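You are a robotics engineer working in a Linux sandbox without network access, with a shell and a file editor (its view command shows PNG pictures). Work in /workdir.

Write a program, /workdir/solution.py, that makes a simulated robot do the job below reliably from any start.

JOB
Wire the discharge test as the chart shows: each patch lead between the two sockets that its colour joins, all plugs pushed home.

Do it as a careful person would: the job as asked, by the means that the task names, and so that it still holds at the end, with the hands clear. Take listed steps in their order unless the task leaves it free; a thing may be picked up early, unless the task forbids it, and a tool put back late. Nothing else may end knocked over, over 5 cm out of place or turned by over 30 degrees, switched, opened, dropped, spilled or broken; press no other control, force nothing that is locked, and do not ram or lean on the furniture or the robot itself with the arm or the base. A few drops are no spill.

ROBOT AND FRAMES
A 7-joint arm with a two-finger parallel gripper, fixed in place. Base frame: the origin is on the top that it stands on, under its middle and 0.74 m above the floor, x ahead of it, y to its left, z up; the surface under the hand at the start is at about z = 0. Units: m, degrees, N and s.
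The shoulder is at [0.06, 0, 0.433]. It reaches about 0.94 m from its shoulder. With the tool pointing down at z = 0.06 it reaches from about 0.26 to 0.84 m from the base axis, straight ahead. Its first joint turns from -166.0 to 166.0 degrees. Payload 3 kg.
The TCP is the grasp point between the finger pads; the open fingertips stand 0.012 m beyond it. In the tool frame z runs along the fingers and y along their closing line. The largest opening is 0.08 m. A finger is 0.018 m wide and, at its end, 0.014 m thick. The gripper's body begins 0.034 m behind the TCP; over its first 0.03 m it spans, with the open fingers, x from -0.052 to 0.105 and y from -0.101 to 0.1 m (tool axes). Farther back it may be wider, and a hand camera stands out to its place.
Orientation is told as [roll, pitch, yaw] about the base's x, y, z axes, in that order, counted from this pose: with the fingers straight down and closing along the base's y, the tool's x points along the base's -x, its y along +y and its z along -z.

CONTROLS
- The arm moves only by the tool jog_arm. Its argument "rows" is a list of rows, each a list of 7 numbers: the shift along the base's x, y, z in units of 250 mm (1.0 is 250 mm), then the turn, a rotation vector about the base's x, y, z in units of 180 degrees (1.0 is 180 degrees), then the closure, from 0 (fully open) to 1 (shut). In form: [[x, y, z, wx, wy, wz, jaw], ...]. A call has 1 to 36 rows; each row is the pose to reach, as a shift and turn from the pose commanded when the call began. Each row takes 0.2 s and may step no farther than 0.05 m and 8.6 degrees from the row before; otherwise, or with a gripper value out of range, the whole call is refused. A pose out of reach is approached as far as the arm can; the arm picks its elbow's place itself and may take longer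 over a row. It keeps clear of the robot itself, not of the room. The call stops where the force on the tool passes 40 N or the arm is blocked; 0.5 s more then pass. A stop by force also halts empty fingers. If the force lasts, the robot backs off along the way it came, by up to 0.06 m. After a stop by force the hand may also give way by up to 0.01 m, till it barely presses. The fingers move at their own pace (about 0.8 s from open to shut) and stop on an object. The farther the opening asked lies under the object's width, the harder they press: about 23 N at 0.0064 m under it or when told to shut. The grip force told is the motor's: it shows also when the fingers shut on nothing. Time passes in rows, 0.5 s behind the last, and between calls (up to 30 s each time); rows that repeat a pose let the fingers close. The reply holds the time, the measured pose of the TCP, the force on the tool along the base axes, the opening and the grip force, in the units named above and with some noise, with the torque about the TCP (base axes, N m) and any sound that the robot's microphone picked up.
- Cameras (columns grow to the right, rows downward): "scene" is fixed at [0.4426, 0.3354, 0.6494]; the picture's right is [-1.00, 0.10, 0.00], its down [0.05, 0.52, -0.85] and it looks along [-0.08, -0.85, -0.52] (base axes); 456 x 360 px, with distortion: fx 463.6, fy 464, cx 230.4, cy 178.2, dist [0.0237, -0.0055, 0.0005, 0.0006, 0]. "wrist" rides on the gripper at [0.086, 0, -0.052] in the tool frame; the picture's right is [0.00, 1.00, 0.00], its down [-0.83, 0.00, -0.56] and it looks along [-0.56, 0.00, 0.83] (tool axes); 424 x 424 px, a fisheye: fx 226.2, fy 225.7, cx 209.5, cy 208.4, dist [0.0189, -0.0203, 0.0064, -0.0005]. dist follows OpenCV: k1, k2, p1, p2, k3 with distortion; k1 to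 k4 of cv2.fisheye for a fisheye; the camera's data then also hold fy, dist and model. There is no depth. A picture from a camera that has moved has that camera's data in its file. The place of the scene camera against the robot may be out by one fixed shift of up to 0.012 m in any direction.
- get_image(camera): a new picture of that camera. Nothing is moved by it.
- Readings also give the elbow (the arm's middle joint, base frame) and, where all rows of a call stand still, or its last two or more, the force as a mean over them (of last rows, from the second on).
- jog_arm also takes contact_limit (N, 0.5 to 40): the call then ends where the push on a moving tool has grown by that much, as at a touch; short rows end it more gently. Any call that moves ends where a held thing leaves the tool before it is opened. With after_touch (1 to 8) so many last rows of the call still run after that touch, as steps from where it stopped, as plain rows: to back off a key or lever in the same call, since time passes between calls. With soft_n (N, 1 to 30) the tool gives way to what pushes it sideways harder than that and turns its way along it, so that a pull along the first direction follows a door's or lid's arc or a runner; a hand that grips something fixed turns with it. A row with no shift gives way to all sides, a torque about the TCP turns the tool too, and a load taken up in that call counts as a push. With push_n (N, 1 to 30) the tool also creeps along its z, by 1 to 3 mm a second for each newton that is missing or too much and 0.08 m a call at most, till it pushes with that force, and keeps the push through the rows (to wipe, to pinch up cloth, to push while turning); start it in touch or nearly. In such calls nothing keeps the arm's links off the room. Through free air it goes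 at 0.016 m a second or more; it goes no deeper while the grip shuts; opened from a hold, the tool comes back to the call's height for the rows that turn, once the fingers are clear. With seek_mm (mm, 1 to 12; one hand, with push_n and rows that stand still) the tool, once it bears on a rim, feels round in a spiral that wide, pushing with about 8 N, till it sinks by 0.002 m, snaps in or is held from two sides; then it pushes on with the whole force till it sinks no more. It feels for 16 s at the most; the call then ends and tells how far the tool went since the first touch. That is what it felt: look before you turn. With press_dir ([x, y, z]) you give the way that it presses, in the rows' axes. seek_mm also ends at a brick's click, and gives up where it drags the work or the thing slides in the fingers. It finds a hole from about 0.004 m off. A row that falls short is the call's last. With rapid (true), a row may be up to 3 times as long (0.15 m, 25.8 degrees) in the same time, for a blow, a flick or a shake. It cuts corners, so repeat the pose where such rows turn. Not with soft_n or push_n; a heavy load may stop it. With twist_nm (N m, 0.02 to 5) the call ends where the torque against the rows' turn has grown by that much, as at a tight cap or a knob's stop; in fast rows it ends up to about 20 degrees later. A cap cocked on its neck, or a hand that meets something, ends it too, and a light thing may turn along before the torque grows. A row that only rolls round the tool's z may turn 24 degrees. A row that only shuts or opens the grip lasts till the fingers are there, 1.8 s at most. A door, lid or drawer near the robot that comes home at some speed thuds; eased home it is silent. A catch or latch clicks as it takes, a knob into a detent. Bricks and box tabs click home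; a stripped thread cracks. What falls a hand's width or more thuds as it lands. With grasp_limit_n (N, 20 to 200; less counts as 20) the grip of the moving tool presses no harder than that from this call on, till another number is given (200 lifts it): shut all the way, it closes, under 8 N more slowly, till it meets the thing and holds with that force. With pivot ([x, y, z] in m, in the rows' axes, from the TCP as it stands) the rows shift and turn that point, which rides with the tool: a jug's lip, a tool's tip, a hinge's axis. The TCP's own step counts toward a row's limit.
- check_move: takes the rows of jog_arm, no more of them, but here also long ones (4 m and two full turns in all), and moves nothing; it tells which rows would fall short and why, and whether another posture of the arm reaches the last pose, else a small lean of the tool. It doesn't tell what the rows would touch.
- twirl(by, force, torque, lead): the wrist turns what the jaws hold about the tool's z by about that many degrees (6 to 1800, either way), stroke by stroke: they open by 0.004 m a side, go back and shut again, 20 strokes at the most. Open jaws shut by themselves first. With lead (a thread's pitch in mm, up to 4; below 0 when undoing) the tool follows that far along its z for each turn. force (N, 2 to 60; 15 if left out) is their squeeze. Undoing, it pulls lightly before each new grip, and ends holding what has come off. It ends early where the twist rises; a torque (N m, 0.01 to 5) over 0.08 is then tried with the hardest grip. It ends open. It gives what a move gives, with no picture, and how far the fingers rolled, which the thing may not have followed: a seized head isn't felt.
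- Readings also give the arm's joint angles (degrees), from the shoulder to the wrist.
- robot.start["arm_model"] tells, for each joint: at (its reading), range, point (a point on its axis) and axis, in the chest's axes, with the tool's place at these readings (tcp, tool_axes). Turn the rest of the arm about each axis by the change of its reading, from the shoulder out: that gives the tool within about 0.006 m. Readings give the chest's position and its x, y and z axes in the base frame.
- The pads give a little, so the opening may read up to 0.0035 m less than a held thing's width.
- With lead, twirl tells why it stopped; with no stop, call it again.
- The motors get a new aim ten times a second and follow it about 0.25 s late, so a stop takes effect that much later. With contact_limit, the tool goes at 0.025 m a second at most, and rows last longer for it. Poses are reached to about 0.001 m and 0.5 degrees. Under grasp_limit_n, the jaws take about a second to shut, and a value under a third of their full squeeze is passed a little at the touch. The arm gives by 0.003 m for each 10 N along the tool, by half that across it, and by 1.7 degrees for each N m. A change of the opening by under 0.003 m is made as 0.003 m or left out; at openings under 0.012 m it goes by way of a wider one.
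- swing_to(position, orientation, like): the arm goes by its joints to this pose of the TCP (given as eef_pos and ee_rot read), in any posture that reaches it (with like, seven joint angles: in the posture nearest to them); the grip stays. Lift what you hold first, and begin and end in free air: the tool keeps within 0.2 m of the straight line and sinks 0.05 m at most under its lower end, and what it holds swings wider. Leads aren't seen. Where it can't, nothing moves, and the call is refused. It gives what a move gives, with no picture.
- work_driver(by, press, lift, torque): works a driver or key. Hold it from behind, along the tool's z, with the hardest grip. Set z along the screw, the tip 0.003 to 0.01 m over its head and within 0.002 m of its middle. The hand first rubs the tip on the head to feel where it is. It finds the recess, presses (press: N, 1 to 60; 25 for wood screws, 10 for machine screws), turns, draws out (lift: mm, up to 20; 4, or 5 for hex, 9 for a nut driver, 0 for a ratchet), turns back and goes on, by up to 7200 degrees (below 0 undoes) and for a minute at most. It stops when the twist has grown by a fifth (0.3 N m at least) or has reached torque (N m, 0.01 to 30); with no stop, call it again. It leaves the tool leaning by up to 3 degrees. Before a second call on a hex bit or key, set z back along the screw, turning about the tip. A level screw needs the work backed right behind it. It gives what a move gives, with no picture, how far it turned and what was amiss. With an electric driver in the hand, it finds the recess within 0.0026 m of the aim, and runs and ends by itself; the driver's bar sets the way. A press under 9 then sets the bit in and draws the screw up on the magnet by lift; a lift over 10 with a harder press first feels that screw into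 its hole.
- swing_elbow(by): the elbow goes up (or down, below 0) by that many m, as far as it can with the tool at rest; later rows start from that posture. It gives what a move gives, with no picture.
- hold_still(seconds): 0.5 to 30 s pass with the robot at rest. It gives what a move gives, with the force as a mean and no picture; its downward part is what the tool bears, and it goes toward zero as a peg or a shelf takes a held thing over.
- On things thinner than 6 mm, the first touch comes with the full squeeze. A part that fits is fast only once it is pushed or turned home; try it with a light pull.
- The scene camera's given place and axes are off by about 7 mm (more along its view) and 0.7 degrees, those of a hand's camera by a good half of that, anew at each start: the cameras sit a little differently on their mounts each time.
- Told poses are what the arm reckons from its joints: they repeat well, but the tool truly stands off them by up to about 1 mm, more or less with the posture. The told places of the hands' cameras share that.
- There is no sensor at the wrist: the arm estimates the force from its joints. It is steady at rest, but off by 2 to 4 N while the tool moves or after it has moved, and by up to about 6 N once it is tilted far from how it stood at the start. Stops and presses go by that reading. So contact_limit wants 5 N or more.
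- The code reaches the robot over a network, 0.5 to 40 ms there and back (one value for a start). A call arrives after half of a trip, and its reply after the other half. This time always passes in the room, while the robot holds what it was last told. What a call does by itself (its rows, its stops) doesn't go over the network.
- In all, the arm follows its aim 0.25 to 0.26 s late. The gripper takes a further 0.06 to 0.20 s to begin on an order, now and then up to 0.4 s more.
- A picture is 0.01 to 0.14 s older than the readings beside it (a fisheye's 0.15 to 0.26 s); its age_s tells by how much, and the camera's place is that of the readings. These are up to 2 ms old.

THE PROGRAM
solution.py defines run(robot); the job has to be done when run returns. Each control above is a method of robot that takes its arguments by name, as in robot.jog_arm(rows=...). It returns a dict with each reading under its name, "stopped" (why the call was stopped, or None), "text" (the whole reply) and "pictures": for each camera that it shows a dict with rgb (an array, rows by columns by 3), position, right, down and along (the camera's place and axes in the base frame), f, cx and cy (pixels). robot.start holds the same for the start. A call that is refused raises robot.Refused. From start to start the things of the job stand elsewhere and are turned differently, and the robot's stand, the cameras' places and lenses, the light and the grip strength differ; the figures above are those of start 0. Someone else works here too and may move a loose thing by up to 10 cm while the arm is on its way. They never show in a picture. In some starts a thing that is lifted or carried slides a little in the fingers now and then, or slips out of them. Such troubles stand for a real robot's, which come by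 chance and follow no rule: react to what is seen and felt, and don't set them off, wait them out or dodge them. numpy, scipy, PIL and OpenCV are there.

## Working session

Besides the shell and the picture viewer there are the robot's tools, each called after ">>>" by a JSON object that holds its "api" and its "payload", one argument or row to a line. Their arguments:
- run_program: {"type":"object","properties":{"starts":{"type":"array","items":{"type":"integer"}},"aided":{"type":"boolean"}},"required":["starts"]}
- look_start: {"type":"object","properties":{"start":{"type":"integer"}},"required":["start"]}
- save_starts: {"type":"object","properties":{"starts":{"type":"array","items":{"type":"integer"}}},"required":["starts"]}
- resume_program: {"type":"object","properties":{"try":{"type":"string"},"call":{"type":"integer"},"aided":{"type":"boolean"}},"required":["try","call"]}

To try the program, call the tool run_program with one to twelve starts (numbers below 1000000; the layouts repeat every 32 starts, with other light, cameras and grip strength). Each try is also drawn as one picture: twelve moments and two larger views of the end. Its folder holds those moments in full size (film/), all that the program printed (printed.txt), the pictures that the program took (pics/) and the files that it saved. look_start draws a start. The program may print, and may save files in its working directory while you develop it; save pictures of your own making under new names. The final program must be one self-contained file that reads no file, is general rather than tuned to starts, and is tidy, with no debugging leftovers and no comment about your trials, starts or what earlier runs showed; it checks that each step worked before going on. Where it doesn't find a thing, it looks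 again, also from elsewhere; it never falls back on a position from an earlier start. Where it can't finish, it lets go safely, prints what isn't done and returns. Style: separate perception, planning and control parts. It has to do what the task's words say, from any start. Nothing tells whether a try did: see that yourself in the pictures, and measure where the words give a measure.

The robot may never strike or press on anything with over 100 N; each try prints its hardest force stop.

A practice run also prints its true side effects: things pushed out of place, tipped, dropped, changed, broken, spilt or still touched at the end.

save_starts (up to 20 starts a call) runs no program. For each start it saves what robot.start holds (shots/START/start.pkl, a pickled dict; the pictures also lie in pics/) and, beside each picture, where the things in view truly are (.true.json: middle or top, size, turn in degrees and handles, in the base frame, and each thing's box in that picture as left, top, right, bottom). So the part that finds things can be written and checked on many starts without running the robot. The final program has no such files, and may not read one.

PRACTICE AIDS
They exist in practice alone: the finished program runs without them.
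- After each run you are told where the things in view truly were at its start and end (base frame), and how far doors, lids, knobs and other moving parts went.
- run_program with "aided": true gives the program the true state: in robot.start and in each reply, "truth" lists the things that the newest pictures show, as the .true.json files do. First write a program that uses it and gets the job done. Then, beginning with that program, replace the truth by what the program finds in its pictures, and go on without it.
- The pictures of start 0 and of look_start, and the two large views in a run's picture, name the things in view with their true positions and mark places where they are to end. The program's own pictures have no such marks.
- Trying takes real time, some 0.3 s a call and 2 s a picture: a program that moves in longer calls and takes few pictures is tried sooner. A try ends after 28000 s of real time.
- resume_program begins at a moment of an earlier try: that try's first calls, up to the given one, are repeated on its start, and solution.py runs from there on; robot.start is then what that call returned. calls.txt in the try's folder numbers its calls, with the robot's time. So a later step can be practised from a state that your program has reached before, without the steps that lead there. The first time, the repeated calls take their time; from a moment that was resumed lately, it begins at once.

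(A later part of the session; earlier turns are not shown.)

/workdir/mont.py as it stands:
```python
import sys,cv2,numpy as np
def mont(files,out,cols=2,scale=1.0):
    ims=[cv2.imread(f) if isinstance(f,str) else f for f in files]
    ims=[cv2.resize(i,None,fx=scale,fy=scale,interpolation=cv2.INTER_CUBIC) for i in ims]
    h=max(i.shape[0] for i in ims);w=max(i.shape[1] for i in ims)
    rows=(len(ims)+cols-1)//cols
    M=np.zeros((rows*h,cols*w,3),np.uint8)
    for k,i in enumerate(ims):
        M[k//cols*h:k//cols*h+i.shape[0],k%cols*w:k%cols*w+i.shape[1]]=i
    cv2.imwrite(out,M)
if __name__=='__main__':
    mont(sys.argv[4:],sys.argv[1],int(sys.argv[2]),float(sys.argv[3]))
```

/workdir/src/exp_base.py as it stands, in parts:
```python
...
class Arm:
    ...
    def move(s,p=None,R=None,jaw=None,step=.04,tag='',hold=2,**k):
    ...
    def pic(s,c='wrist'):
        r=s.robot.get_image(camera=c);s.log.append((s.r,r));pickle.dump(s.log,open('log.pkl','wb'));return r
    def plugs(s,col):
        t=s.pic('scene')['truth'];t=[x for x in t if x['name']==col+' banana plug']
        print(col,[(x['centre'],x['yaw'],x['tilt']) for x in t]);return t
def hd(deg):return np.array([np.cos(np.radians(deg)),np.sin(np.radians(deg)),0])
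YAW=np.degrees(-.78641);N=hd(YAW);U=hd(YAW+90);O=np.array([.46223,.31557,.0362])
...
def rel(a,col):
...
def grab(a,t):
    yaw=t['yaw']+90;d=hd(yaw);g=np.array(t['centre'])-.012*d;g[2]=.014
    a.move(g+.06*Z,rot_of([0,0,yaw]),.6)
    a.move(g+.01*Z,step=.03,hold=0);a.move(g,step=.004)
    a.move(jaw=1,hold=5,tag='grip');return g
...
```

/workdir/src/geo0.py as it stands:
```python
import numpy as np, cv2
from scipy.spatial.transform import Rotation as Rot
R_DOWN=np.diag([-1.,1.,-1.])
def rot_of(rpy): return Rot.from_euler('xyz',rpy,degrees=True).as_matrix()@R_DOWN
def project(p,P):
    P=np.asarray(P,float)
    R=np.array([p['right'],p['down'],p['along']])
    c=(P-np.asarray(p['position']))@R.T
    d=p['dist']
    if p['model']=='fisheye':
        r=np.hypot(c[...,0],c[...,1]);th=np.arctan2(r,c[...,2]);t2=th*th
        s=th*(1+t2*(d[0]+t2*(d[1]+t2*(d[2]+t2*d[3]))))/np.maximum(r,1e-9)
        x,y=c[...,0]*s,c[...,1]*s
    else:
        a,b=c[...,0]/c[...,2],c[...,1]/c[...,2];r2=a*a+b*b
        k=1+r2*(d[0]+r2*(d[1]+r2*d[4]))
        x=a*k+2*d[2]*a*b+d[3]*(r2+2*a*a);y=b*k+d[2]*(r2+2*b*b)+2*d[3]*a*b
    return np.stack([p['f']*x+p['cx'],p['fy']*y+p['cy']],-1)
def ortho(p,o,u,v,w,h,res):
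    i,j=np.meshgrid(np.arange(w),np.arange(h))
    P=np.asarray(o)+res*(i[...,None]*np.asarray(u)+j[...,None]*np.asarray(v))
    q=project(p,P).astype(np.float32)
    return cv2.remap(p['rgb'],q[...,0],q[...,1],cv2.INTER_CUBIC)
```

View /workdir/v/a.png

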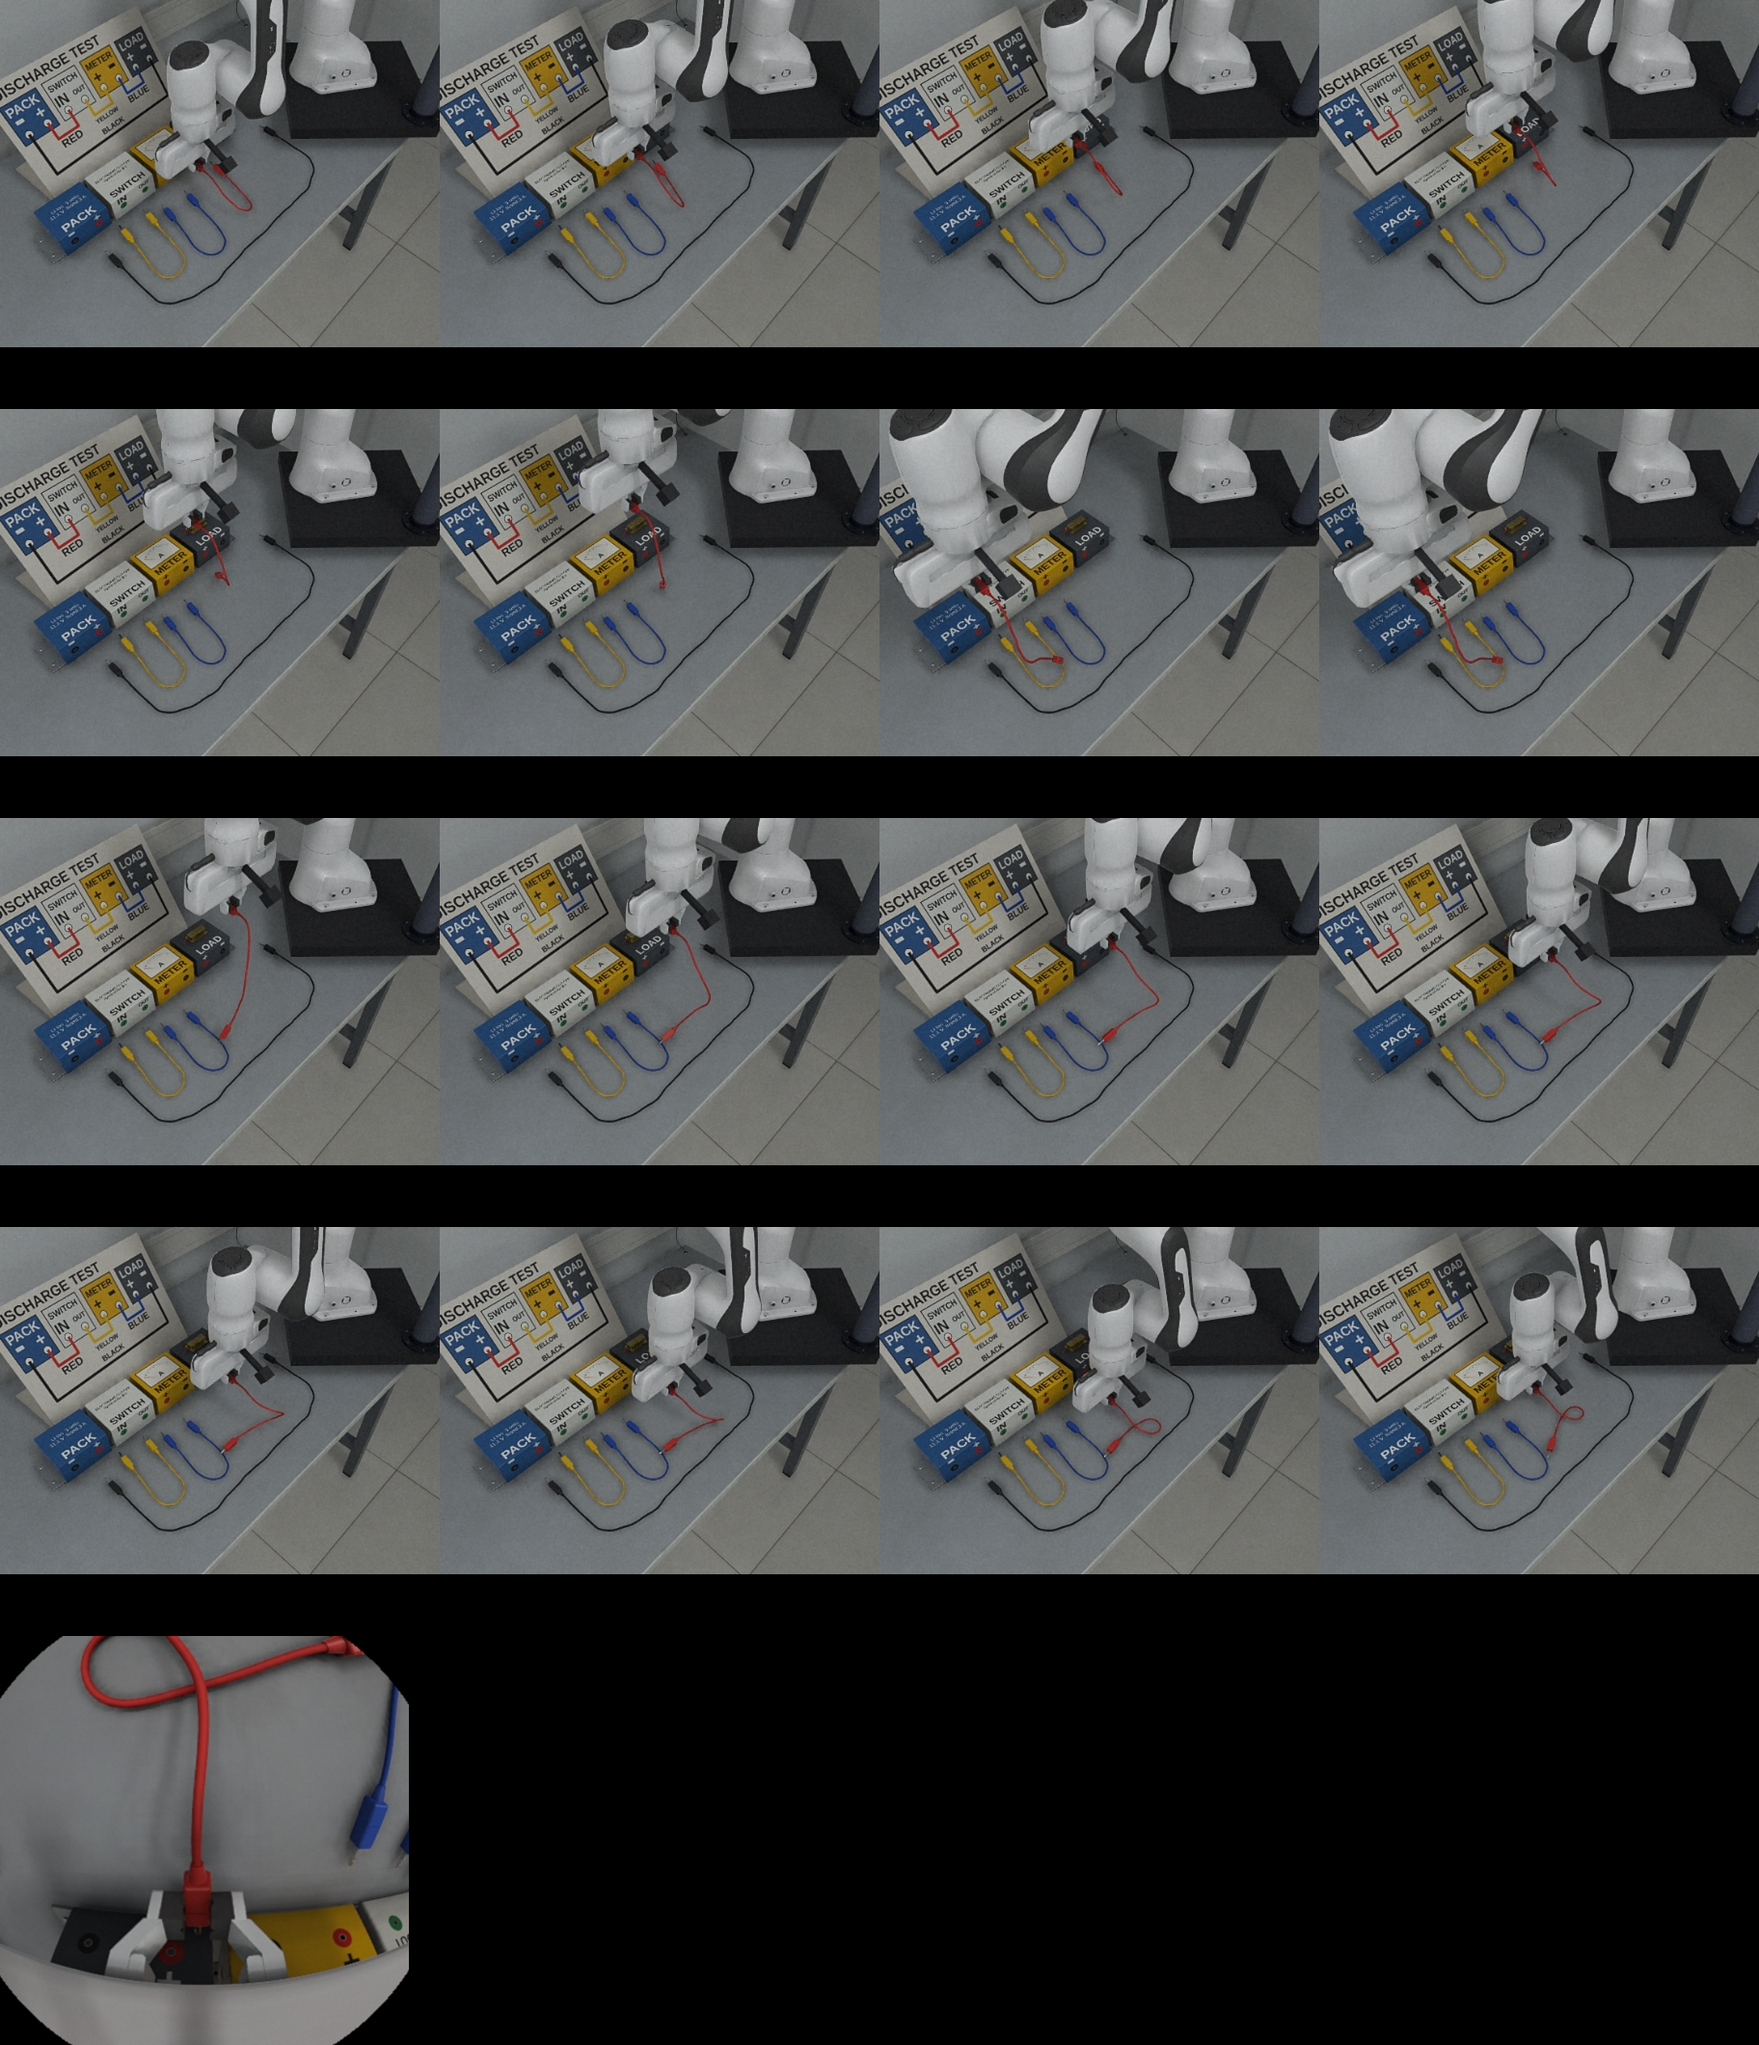

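```bash
cd /workdir; cat > t_rail.py <<'E'
import sys;sys.path.insert(0,'src')
from geo0 import *
import pickle,json,time
from scipy.optimize import minimize
from scipy.ndimage import map_coordinates
def balanced(rgb):
    im=rgb.astype(np.float32)+4
    px=im.reshape(-1,3);m=px.mean(1);sat=np.ptp(px,axis=1)/m
    grey=np.median(px[(sat<.35)&(m>np.percentile(m,35))],0)
    return im/grey
def classes(rgb):
    im=balanced(rgb);r,g,b=np.moveaxis(np.log(im),2,0);v=np.log(im.mean(2))
    ramp=lambda x,a,c:np.clip((x-a)/(c-a),0,1)
    neutral=ramp(np.abs(r-b)+np.abs(r-g),.45,.25)
    return np.stack([ramp(b-r,.35,.7),neutral*ramp(v,-.05,.3),ramp(g-b,.5,1.)*ramp(r-g,.9,.6),neutral*ramp(v,-.3,-.6)])
H=.066
def model():
    P=[];C=[];W=[]
    for k in range(4):
        c=(1.5-k)*.125
        for u in np.linspace(-.048,.048,7):
            for n in np.linspace(.008,.085,6):
                if k==2 and abs(u)<.04 and .03<n<.08: P.append((n,c+u,H));C.append(1)
                else: P.append((n,c+u,H));C.append(k)
                W.append(1)
            for z in (.012,.025,.04,.055): P.append((0,c+u,z));C.append(k);W.append(1 if k!=1 else 0)
            for n,z in ((-.015,0),(-.03,0)): P.append((n,c+u,z));C.append(k);W.append(-1 if k!=1 else 0)
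            P.append((.11,c+u,H));C.append(k);W.append(-1 if k!=1 else 0)
    return np.array(P),np.array(C),np.array(W)
P,C,W=model()
def score(p,cl,X):
    X=np.atleast_2d(X);c,s=np.cos(X[:,2:]),np.sin(X[:,2:])
    w=np.stack([X[:,:1]+c*P[:,0]-s*P[:,1],X[:,1:2]+s*P[:,0]+c*P[:,1],np.broadcast_to(P[:,2],(len(X),len(P)))],-1)
    q=project(p,w)
    v=map_coordinates(cl,[np.broadcast_to(C,q.shape[:2]),q[...,1],q[...,0]],order=1)
    return v@W/np.maximum(W,0).sum()
def find(p):
    cl=classes(p['rgb'])
    X=np.stack(np.meshgrid(np.arange(-.2,.9,.025),np.arange(-.8,.8,.025),np.radians(np.arange(0,360,8))),-1).reshape(-1,3)
    ok=np.zeros(len(X))
    for k in (0,2):
        u=(1.5-k)*.125;c,s=np.cos(X[:,2]),np.sin(X[:,2])
        q=project(p,np.c_[X[:,0]+c*.03-s*u,X[:,1]+s*.03+c*u,np.full(len(X),H)])
        ok+=map_coordinates(cv2.blur(cl[k],(15,15)),[q[:,1],q[:,0]],order=0)
    X=X[np.argsort(-ok)[:3000]]
    s=score(p,cl,X);out=[]
    for i in np.argsort(-s)[:60]:
        if any(np.linalg.norm((X[i]-o[1])[:2])<.06 and np.cos(X[i][2]-o[1][2])>.9 for o in out):continue
        r=minimize(lambda x:-score(p,cl,x)[0],X[i],method='Nelder-Mead',options=dict(initial_simplex=X[i]+np.r_[np.zeros((1,3)),np.diag([.01,.01,.05])],xatol=5e-4,fatol=1e-3))
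        out.append((-r.fun,r.x))
        if len(out)>3:break
    return sorted(out,key=lambda o:-o[0])
if __name__=='__main__':
  ims=[];R={}
  for s in range(16):
    d=pickle.load(open(f'shots/{s}/start.pkl','rb'));p=d['pictures']['scene'];t0=time.time()
    o=find(p);x=o[0][1];R[s]=x
    n=np.array([np.cos(x[2]),np.sin(x[2]),0]);u=np.array([-n[1],n[0],0]);O=np.r_[x[:2],0]
    t=json.load(open(f'shots/{s}/pics/000_scene.true.json'))['things']
    print(s,np.round([a[0] for a in o],2),np.round(x[:2],3),round(np.degrees(x[2])),'base n,u',np.round([-O@n,-O@u],2),'chart',[np.round([(a['centre']-O)@n,(a['centre']-O)@u,(a['yaw']+90-np.degrees(x[2])+180)%360-180],2) for a in t if 'chart' in a['name']])
    print('    ',' '.join('%s(%d %d %d)'%(a['name'][:3],1000*((a['centre']-O)@n),1000*((a['centre']-O)@u),(a['yaw']+90-np.degrees(x[2])+180)%360-180) for a in t if 'plug' in a['name']))
    im=ortho(p,O+.45*u+.12*n,-u,-n,450,290,.002)[...,::-1].copy()
    for k in range(10,290,50):cv2.line(im,(0,k),(450,k),(0,255,0),1)
    ims.append(im)
  from mont import mont
  mont(ims,'v/a.png',4,1);pickle.dump(R,open('v/rails.pkl','wb'))
E
python3 t_rail.py
```

```text
0 [0.8  0.76 0.67 0.55] [ 0.234 -0.462] 227 base n,u [-0.18 -0.49] chart [array([ 0.22, -0.06, -5.82])]
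     red(-66 -95 -29) red(-98 -151 -29) yel(-165 157 1) yel(-188 96 0) blu(-119 39 -24) blu(-134 -27 -27) bla(-52 -225 -2) bla(-30 284 -2)
1 [0.87 0.84 0.56] [0.479 0.24 ] 315 base n,u [-0.17 -0.51] chart [array([ 0.23, -0.06,  3.42])]
     red(-131 -105 -11) red(-146 -166 -12) yel(-54 133 -10) yel(-66 70 -10) blu(-110 12 11) blu(-102 -52 11) bla(21 -314 10) bla(-71 186 10)
2 [0.84 0.45 0.42 0.41] [0.491 0.379] 315 base n,u [-0.08 -0.61] chart []
     red(-175 -84 -27) red(-211 -138 -28) yel(-183 117 8) yel(-174 53 9) blu(-112 -36 10) blu(-101 -99 9) bla(-199 -338 -13) bla(-74 155 -14)
3 [0.87 0.57] [ 0.258 -0.469] 225 base n,u [-0.15 -0.51] chart []
     red(-140 -124 12) red(-127 -187 12) yel(-126 132 34) yel(-90 79 34) blu(-82 -68 9) blu(-72 -131 9) bla(-93 -300 1) bla(-106 209 1)
4 [0.82 0.82 0.82 0.52] [0.385 0.39 ] 313 base n,u [ 0.02 -0.55] chart []
     red(-148 -77 15) red(-129 -138 16) yel(-51 219 -11) yel(-64 157 -11) blu(-70 -2 19) blu(-48 -63 19) bla(-121 -227 -4) bla(-45 278 -4)
5 [0.65 0.54 0.38] [0.472 0.308] 314 base n,u [-0.1  -0.55] chart [array([0.21, 0.01, 0.33])]
     red(-129 -118 -7) red(-138 -182 -7) yel(-133 182 26) yel(-105 125 26) blu(-89 -12 9) blu(-77 -75 9) bla(-180 -223 -13) bla(-58 271 -13)
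6 [0.81 0.8  0.62 0.48] [0.459 0.381] 313 base n,u [-0.04 -0.6 ] chart []
     red(-30 -137 -4) red(-36 -201 -4) yel(-92 139 2) yel(-88 76 2) blu(-76 24 25) blu(-48 -33 25) bla(-39 -242 7) bla(-105 263 7)
7 [0.81 0.81 0.81 0.47] [ 0.567 -0.171] 267 base n,u [-0.15 -0.57] chart [array([0.23, 0.03, 2.51])]
     red(-61 -158 -4) red(-65 -222 -4) yel(-123 189 11) yel(-110 126 11) blu(-103 50 7) blu(-94 -11 7) bla(-106 -263 0) bla(-108 246 0)
8 [0.85 0.61 0.45] [0.45  0.377] 314 base n,u [-0.04 -0.59] chart []
     red(-52 -102 -1) red(-54 -166 -1) yel(-104 146 6) yel(-98 82 6) blu(-112 16 8) blu(-102 -46 8) bla(-66 -238 11) bla(-163 262 11)
9 [0.87 0.56 0.47] [0.504 0.36 ] 314 base n,u [-0.09 -0.61] chart [array([0.25, 0.04, 0.09])]
     red(-79 -166 -12) red(-93 -229 -12) yel(-38 138 -22) yel(-63 79 -22) blu(-68 -25 -18) blu(-91 -86 -18) bla(-98 -275 4) bla(-138 232 4)
10 [0.85 0.64] [0.47  0.313] 316 base n,u [-0.12 -0.55] chart [array([ 0.22, -0.02,  3.39])]
     red(-59 -76 0) red(-60 -140 0) yel(-44 123 -5) yel(-50 59 -5) blu(-70 23 -7) blu(-78 -40 -7) bla(-63 -330 1) bla(-75 179 1)
11 [0.88 0.54 0.5  0.5 ] [0.511 0.272] 315 base n,u [-0.17 -0.55] chart [array([ 0.21,  0.09, -2.67])]
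     red(-85 -83 14) red(-69 -145 14) yel(-121 192 18) yel(-105 132 20) blu(-113 80 19) blu(-96 18 19) bla(-67 -202 -3) bla(-46 306 -2)
12 [0.82 0.82 0.77 0.6 ] [0.434 0.361] 315 base n,u [-0.05 -0.56] chart []
     red(-50 -96 -10) red(-62 -159 -10) yel(-120 122 -2) yel(-138 47 -7) blu(-83 0 -12) blu(-109 -58 -14) bla(-38 -214 1) bla(-56 295 1)
13 [0.7  0.54] [ 0.499 -0.18 ] 273 base n,u [-0.2  -0.49] chart []
     red(-145 -72 -14) red(-161 -134 -14) yel(-122 139 -28) yel(-153 82 -28) blu(-78 -8 2) blu(-76 -72 2) bla(-90 -273 9) bla(-167 230 9)
14 [0.85 0.52 0.46] [ 0.496 -0.16 ] 270 base n,u [-0.16 -0.5 ] chart []
     red(-69 -132 -16) red(-88 -193 -16) yel(-124 174 27) yel(-96 118 27) blu(-57 9 4) blu(-52 -54 4) bla(-170 -235 -10) bla(-77 266 -10)
15 [0.75 0.59 0.43 0.42] [0.43  0.309] 314 base n,u [-0.08 -0.52] chart [array([ 0.25, -0.01,  3.8 ])]
     red(-156 -21 6) red(-148 -84 5) yel(-50 142 0) yel(-51 79 0) blu(-40 -64 7) blu(-31 -127 7) bla(-26 -221 -5) bla(19 286 -5)
```

View /workdir/v/a.png

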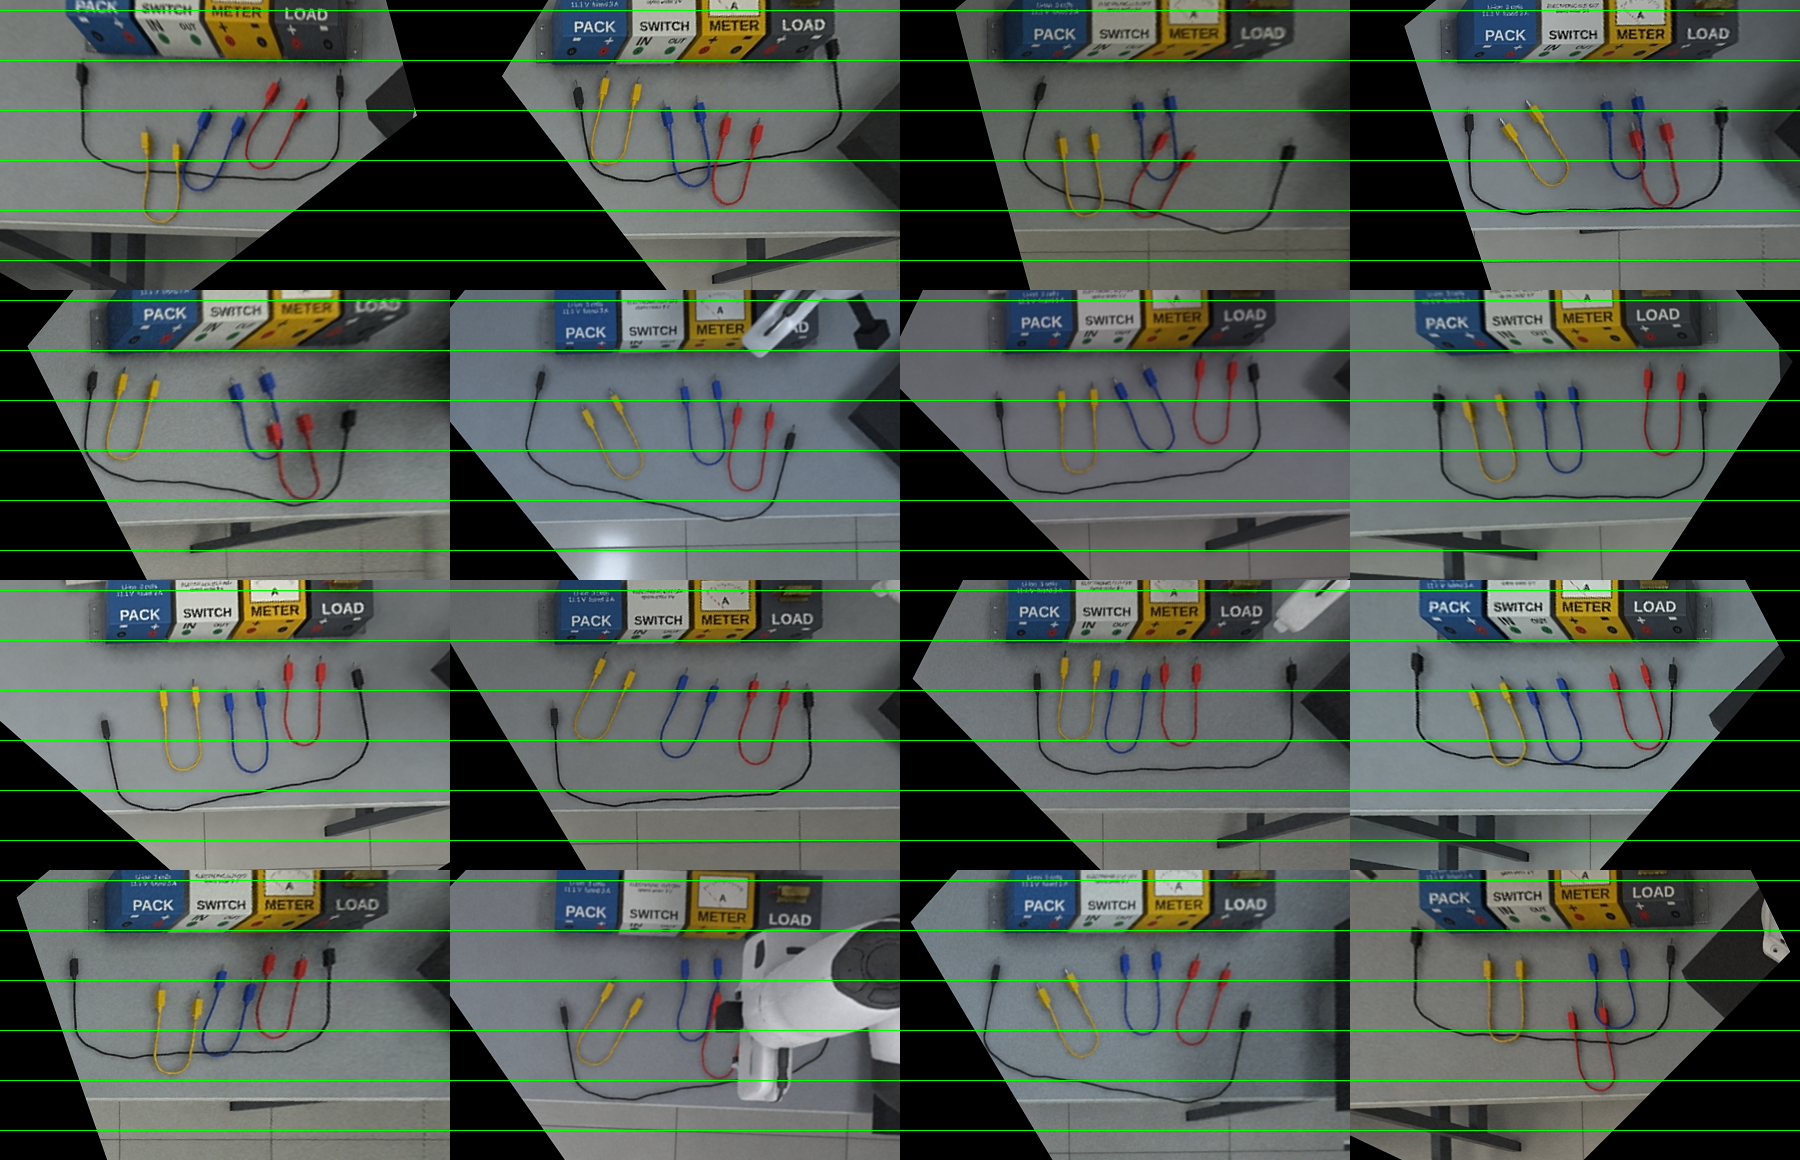

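```bash
cd /workdir; cat > t_hand.py <<'E'
import sys;sys.path.insert(0,'src')
from geo0 import *
import pickle
from mont import mont
ims=[]
for s in (1,3,5,6,9,10,12,15):
    d=pickle.load(open(f'shots/{s}/start.pkl','rb'));p=d['pictures']['scene']
    im=ortho(p,[-.35,.4,.1],[1,0,0],[0,-1,0],460,460,.8/460)[...,::-1].copy()
    im=np.clip(im*2.,0,255).astype(np.uint8)
    for k in np.arange(-.3,.45,.1):
        cv2.line(im,(int((k+.35)*575),0),(int((k+.35)*575),460),(0,255,0) if abs(k)>.01 else (0,0,255),1)
        cv2.line(im,(0,int((.4-k)*575)),(460,int((.4-k)*575)),(0,255,0) if abs(k)>.01 else (0,0,255),1)
    ims.append(im)
for s in (1,10,5,0):
    d=pickle.load(open(f'shots/{s}/start.pkl','rb'));p=d['pictures']['scene']
    im=ortho(p,np.array(d['eef_pos'])+[-.14,0,.2],[1,0,0],[0,0,-1],460,460,.23/460)[...,::-1].copy()
    for k in np.arange(-.1,.1,.05): cv2.line(im,(int((k+.14)*2000),0),(int((k+.14)*2000),460),(0,255,0),1)
    for k in (0,.034,.064,.1): cv2.line(im,(0,int((.2-k)*2000)),(460,int((.2-k)*2000)),(0,255,0),1)
    ims.append(im)
mont(ims,'v/a.png',4,1)
E
python3 t_hand.py; ls runs/006_start10/film; python3 -c "
import cv2;print(cv2.imread('/workdir/runs/006_start10/film.png').shape)"
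```

```text
00_0s.png
01_0s.png
02_9s.png
03_11s.png
04_14s.png
05_17s.png
06_23s.png
07_28s.png
08_31s.png
09_33s.png
10_36s.png
11_38s.png
(1000, 1280, 3)
```

View /workdir/v/a.png

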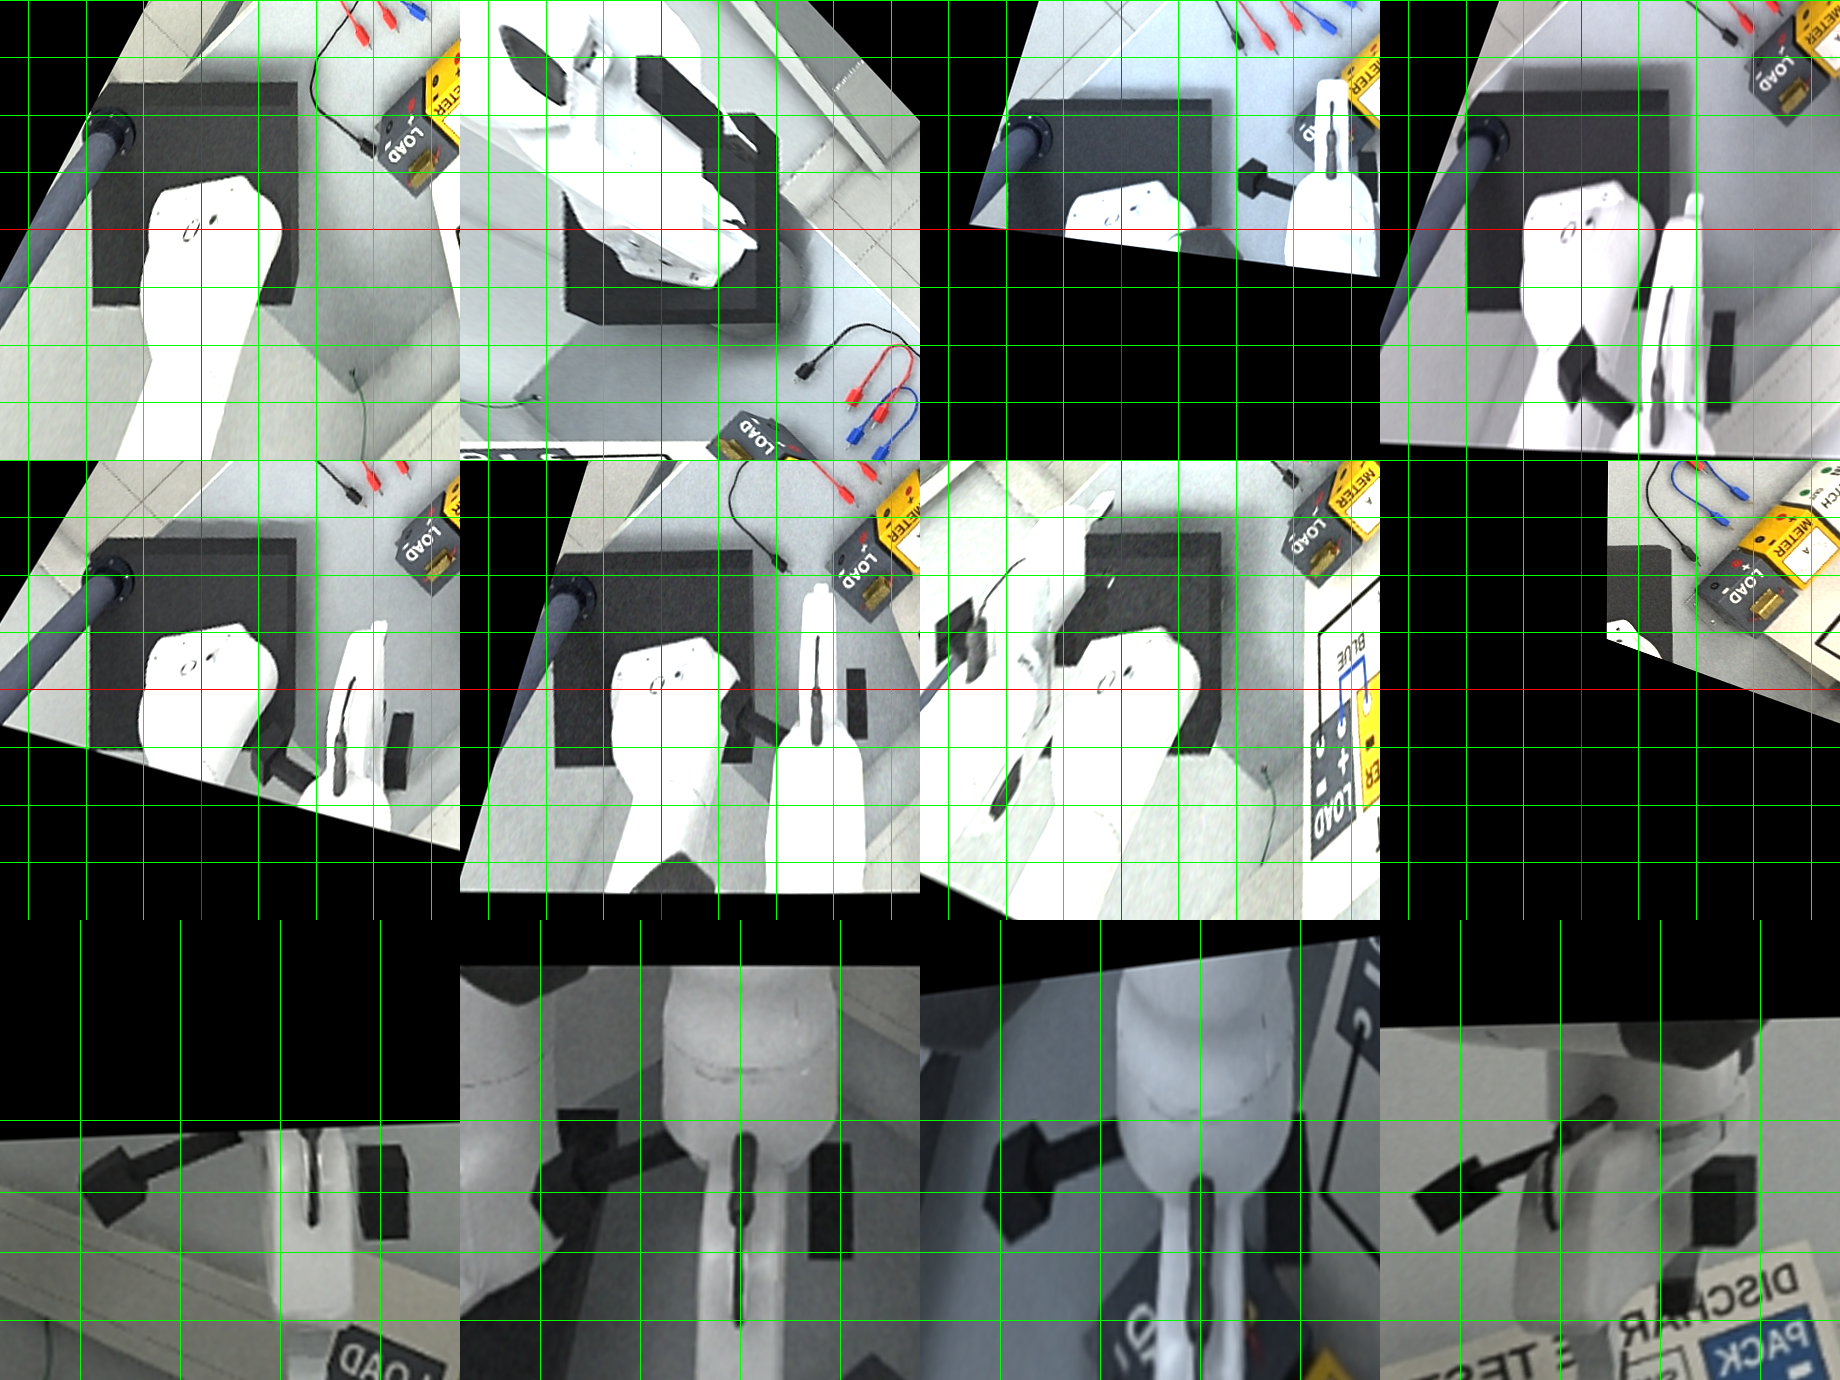

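View /workdir/runs/005_start10/film.png

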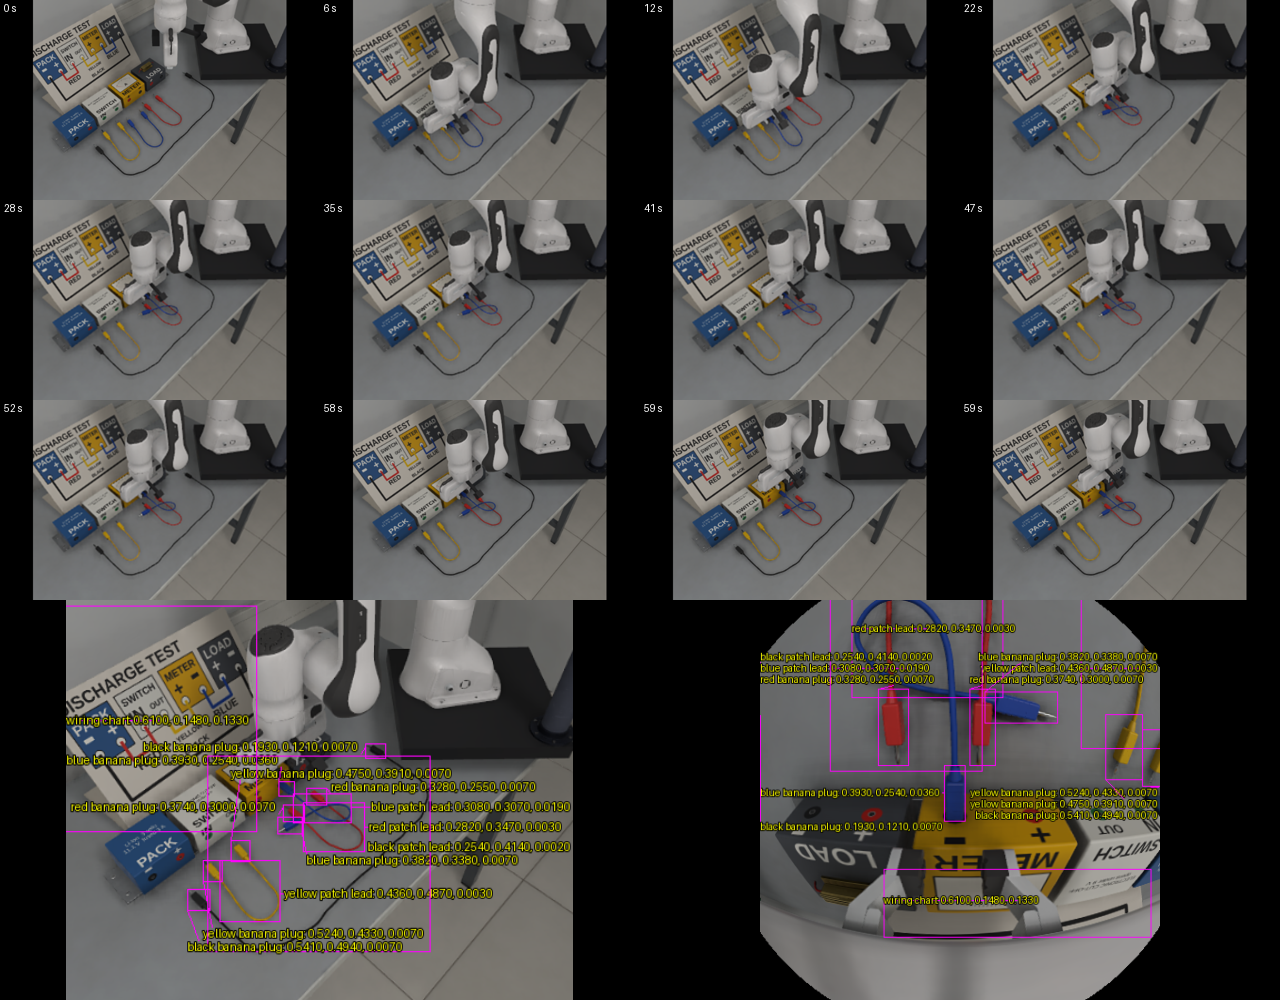

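```bash
cd /workdir; cat src/geo0.py src/exp_base.py > solution.py; cat >> solution.py <<'E'
def run(robot):
    a=Arm(robot);sh=a.show;a.show=lambda t:0
    R0=rot_of([0,0,YAW])
    print(robot.check_move(rows=[[2,1.2,-1,0,0,-.25,0]]))
    print(robot.check_move(rows=[[-.2,-.8,-1.1,0,0,-.25,0]]))
    print(robot.check_move(rows=[[.2,.2,-1.1,0,0,-.4,0],[.2,.2,-1.1,0,0,-.6,0],[.2,.2,-1.1,0,0,-.8,0]]))
    t=a.plugs('blue')[1];rel(a,'blue')
    g=grab(a,t)
    a.move(g+.03*Z,R0,step=.02);rel(a,'blue')
    for k in range(1,8):
        a.move(g+.03*Z-.03*k*U,step=.01);rel(a,'blue')
    for k in (5,3,1,0):
        a.move(g+.03*Z-.03*k*U,step=.01);rel(a,'blue')
    for k in (1,2,3,4):
        a.move(g+.03*Z-.035*k*N,step=.01);rel(a,'blue')
    a.move(g+.03*Z,step=.01);a.move(g,step=.005);a.move(jaw=.65);a.move(g+.1*Z);rel(a,'blue')
    a.show=sh
    # cord pinch at the apex of the yellow lead
    t=a.plugs('yellow');c=(np.array(t[0]['centre'])+t[1]['centre'])/2;d=hd(t[0]['yaw']+90)
    g=c-.157*d;g[2]=.013;yaw=t[0]['yaw']+180
    a.move(g+.08*Z,rot_of([0,0,yaw]),.65);a.pic()
    a.move(g+.01*Z,step=.03,hold=0);a.move(g,step=.003);a.pic()
    a.move(jaw=1,hold=6,tag='pinch');a.pic();a.show=lambda t:0
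    a.move(g+.01*Z-.08*N,step=.01);rel(a,'yellow')
    for h in (.05,.1,.15,.2,.23):
        a.move(g+h*Z-.04*N,step=.02);rel(a,'yellow')
    a.pic();a.show=sh
    a.move(P(-.09,-.02,.23),rot_of([0,0,YAW+90]),step=.02);rel(a,'yellow');a.show=lambda t:0
    a.move(P(-.09,.12,.23),rot_of([0,0,YAW+90]),step=.02);rel(a,'yellow')
    for n,h in ((-.09,.18),(-.13,.14),(-.18,.1),(-.22,.05),(-.25,.016)):
        a.move(P(n,.12,h),step=.015);rel(a,'yellow')
    a.move(jaw=.7);a.move(P(-.16,0,.2),R0);rel(a,'yellow');a.pic()
    # hand clearances
    a.show=sh
    def touch(p,tag):
        a.move(p,step=.002,contact_limit=5,tag=tag,hold=0);e=np.array(a.r['eef_pos'])-O;print('      at',np.round([e@N,e@U,a.r['eef_pos'][2]],4))
    a.move(P(-.05,.19,.06),R0,.8);a.move(P(-.05,.19,.03));touch(P(-.05,.19,.016),'down');touch(P(-.012,.19,.016),'fwd')
    a.move(P(-.05,.19,.016));a.move(P(-.05,.19,.06));a.move(P(-.014,.19,.05));touch(P(-.014,.19,.02),'top');a.move(P(-.014,.19,.06))
    a.move(P(-.08,.12,.06),rot_of([0,0,YAW+90]));a.move(P(-.08,.12,.05));touch(P(-.08,.12,.02),'top end');a.move(P(-.08,.12,.1))
E
```

```text
(no output)
```

>>> {"api": "run_program", "payload": {
  "starts": [10],
  "aided": true
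}}

```text
start 10: the program ran to its end; ended at 109 s after 98 calls; force stops 1, the hardest at 40 N; side effects: none; picture: runs/007_start10/film.png
truly, at the start (base frame, m): red patch lead middle [0.281, 0.347, 0.003]; red banana plug middle [0.373, 0.3, 0.007], turned -135.0 degrees; red banana plug middle [0.328, 0.255, 0.007], turned -135.0 degrees; yellow patch lead middle [0.436, 0.487, 0.003]; yellow banana plug middle [0.524, 0.433, 0.007], turned -140.0 degrees; yellow banana plug middle [0.475, 0.391, 0.007], turned -140.0 degrees; blue patch lead middle [0.351, 0.437, 0.003]; blue banana plug middle [0.436, 0.379, 0.007], turned -142.0 degrees; blue banana plug middle [0.385, 0.339, 0.007], turned -142.0 degrees; black patch lead middle [0.254, 0.414, 0.002]; black banana plug middle [0.193, 0.121, 0.007], turned -133.0 degrees; black banana plug middle [0.541, 0.494, 0.007], turned -133.0 degrees; wiring chart middle [0.61, 0.148, 0.133], turned -131.0 degrees
truly, at the end (base frame, m): red patch lead middle [0.281, 0.347, 0.003]; red banana plug middle [0.373, 0.3, 0.007], turned -135.0 degrees; red banana plug middle [0.328, 0.255, 0.007], turned -135.0 degrees; yellow patch lead middle [0.406, 0.542, 0.005]; yellow banana plug middle [0.504, 0.501, 0.007], turned -134.0 degrees; yellow banana plug middle [0.444, 0.444, 0.007], turned -135.0 degrees; blue patch lead middle [0.324, 0.432, 0.006]; blue banana plug middle [0.374, 0.372, 0.007], turned -166.0 degrees; blue banana plug middle [0.389, 0.344, 0.019], turned -128.0 degrees; black patch lead middle [0.254, 0.414, 0.002]; black banana plug middle [0.193, 0.121, 0.007], turned -133.0 degrees; black banana plug middle [0.541, 0.494, 0.007], turned -133.0 degrees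; wiring chart middle [0.61, 0.148, 0.133], turned -131.0 degrees
.084, 0.161, 0.023, 5, 24), (-0.085, 0.078, 0.023, -4, 22)]
    yellow tcp [-0.18   0.123  0.1  ] [(-0.095, 0.163, 0.024, 0, 16), (-0.097, 0.074, 0.023, 2, 22)]
    yellow tcp [-0.22   0.123  0.05 ] [(-0.076, 0.161, 0.008, 1, 77), (-0.078, 0.076, 0.008, -1, 79)]
    yellow tcp [-0.25   0.123  0.016] [(-0.102, 0.161, 0.007, 1, 87), (-0.104, 0.078, 0.007, 0, 90)]
    yellow tcp [-0.16   0.003  0.2  ] [(-0.102, 0.161, 0.007, 1, 88), (-0.104, 0.078, 0.007, 0, 90)]
 t 88.6 err [2.1 1.9 0. ] [0.0, 0.0, -44.9] F [0.36, 1.52, -1.56] w 0.0158 0.1 q7 83.4 []
 t 89.8 err [1.7 1.8 0.5] [0.0, 0.0, -45.0] F [-1.11, 0.48, -1.89] w 0.0158 0.2 q7 83.4 []
down t 91.4 err [2.3 2.1 7.1] [0.0, -0.1, -45.0] F [0.6, 0.9, 0.0] w 0.0158 0.1 q7 83.6 ["stopped in row 6: the force on the tool changed by as much as was asked; the commanded pose now lies on the row's line, as far along as the tool got"]
      at [-0.0499  0.1931  0.0231]
fwd t 92.8 err [-21.6  25.6   7.2] [0.0, -0.1, -45.0] F [0.1, 0.3, -0.2] w 0.0158 0.2 q7 83.2 ["stopped in row 4: the force on the tool changed by as much as was asked; the commanded pose now lies on the row's line, as far along as the tool got"]
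      at [-0.0454  0.1928  0.0232]
 t 94.0 err [ 4.2 -0.4  6.9] [0.2, -0.7, -45.0] F [4.4, -5.02, 12.1] w 0.0158 0.1 q7 83.7 []
 t 95.3 err [-0.5  0.5 -0.6] [0.0, 0.0, -44.9] F [0.17, 1.3, -1.51] w 0.0158 0.1 q7 83.4 []
 t 96.5 err [-0.7  0.2 -0.7] [0.0, 0.0, -45.0] F [0.85, 0.82, -2.03] w 0.0158 0.1 q7 80.4 []
top t 99.2 err [-0.3  0.7 13. ] [0.0, 0.0, -44.9] F [-3.1, 0.2, 1.7] w 0.0158 0.1 q7 80.5 ["stopped in row 11: the force on the tool changed by as much as was asked; the commanded pose now lies on the row's line, as far along as the tool got"]
      at [-0.0147  0.1903  0.033 ]
 t 100.3 err [-0.2 -0.1  0.1] [0.0, 0.0, -44.9] F [-0.5, 0.56, -0.94] w 0.0158 0.1 q7 80.4 []
 t 103.8 err [-0.3 -0.3 -0.3] [0.0, -0.1, 44.8] F [-0.66, 0.54, -1.82] w 0.0158 0.0 q7 11.5 []
 t 105.0 err [-0.8 -0.5 -0.7] [0.0, -0.1, 44.8] F [0.29, 0.33, -1.11] w 0.0158 0.0 q7 11.6 []
top end t 107.6 err [ 0.   0.  13.3] [-0.7, -0.3, 44.7] F [-0.7, 0.4, -1.3] w 0.0158 0.1 q7 12.5 ['stops so far: 1, the hardest at 40 N', 'stopped in row 11: the force on the tool passed its limit at 40 N (the readings are from after the stop); the commanded pose is now the measured one']
      at [-0.08    0.1201  0.0333]
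 t 109.0 err [0.  0.4 0.6] [-0.5, -0.3, 44.8] F [-0.15, 0.25, -1.25] w 0.0158 0.0 q7 11.4 ['stops so far: 1, the hardest at 40 N']
```

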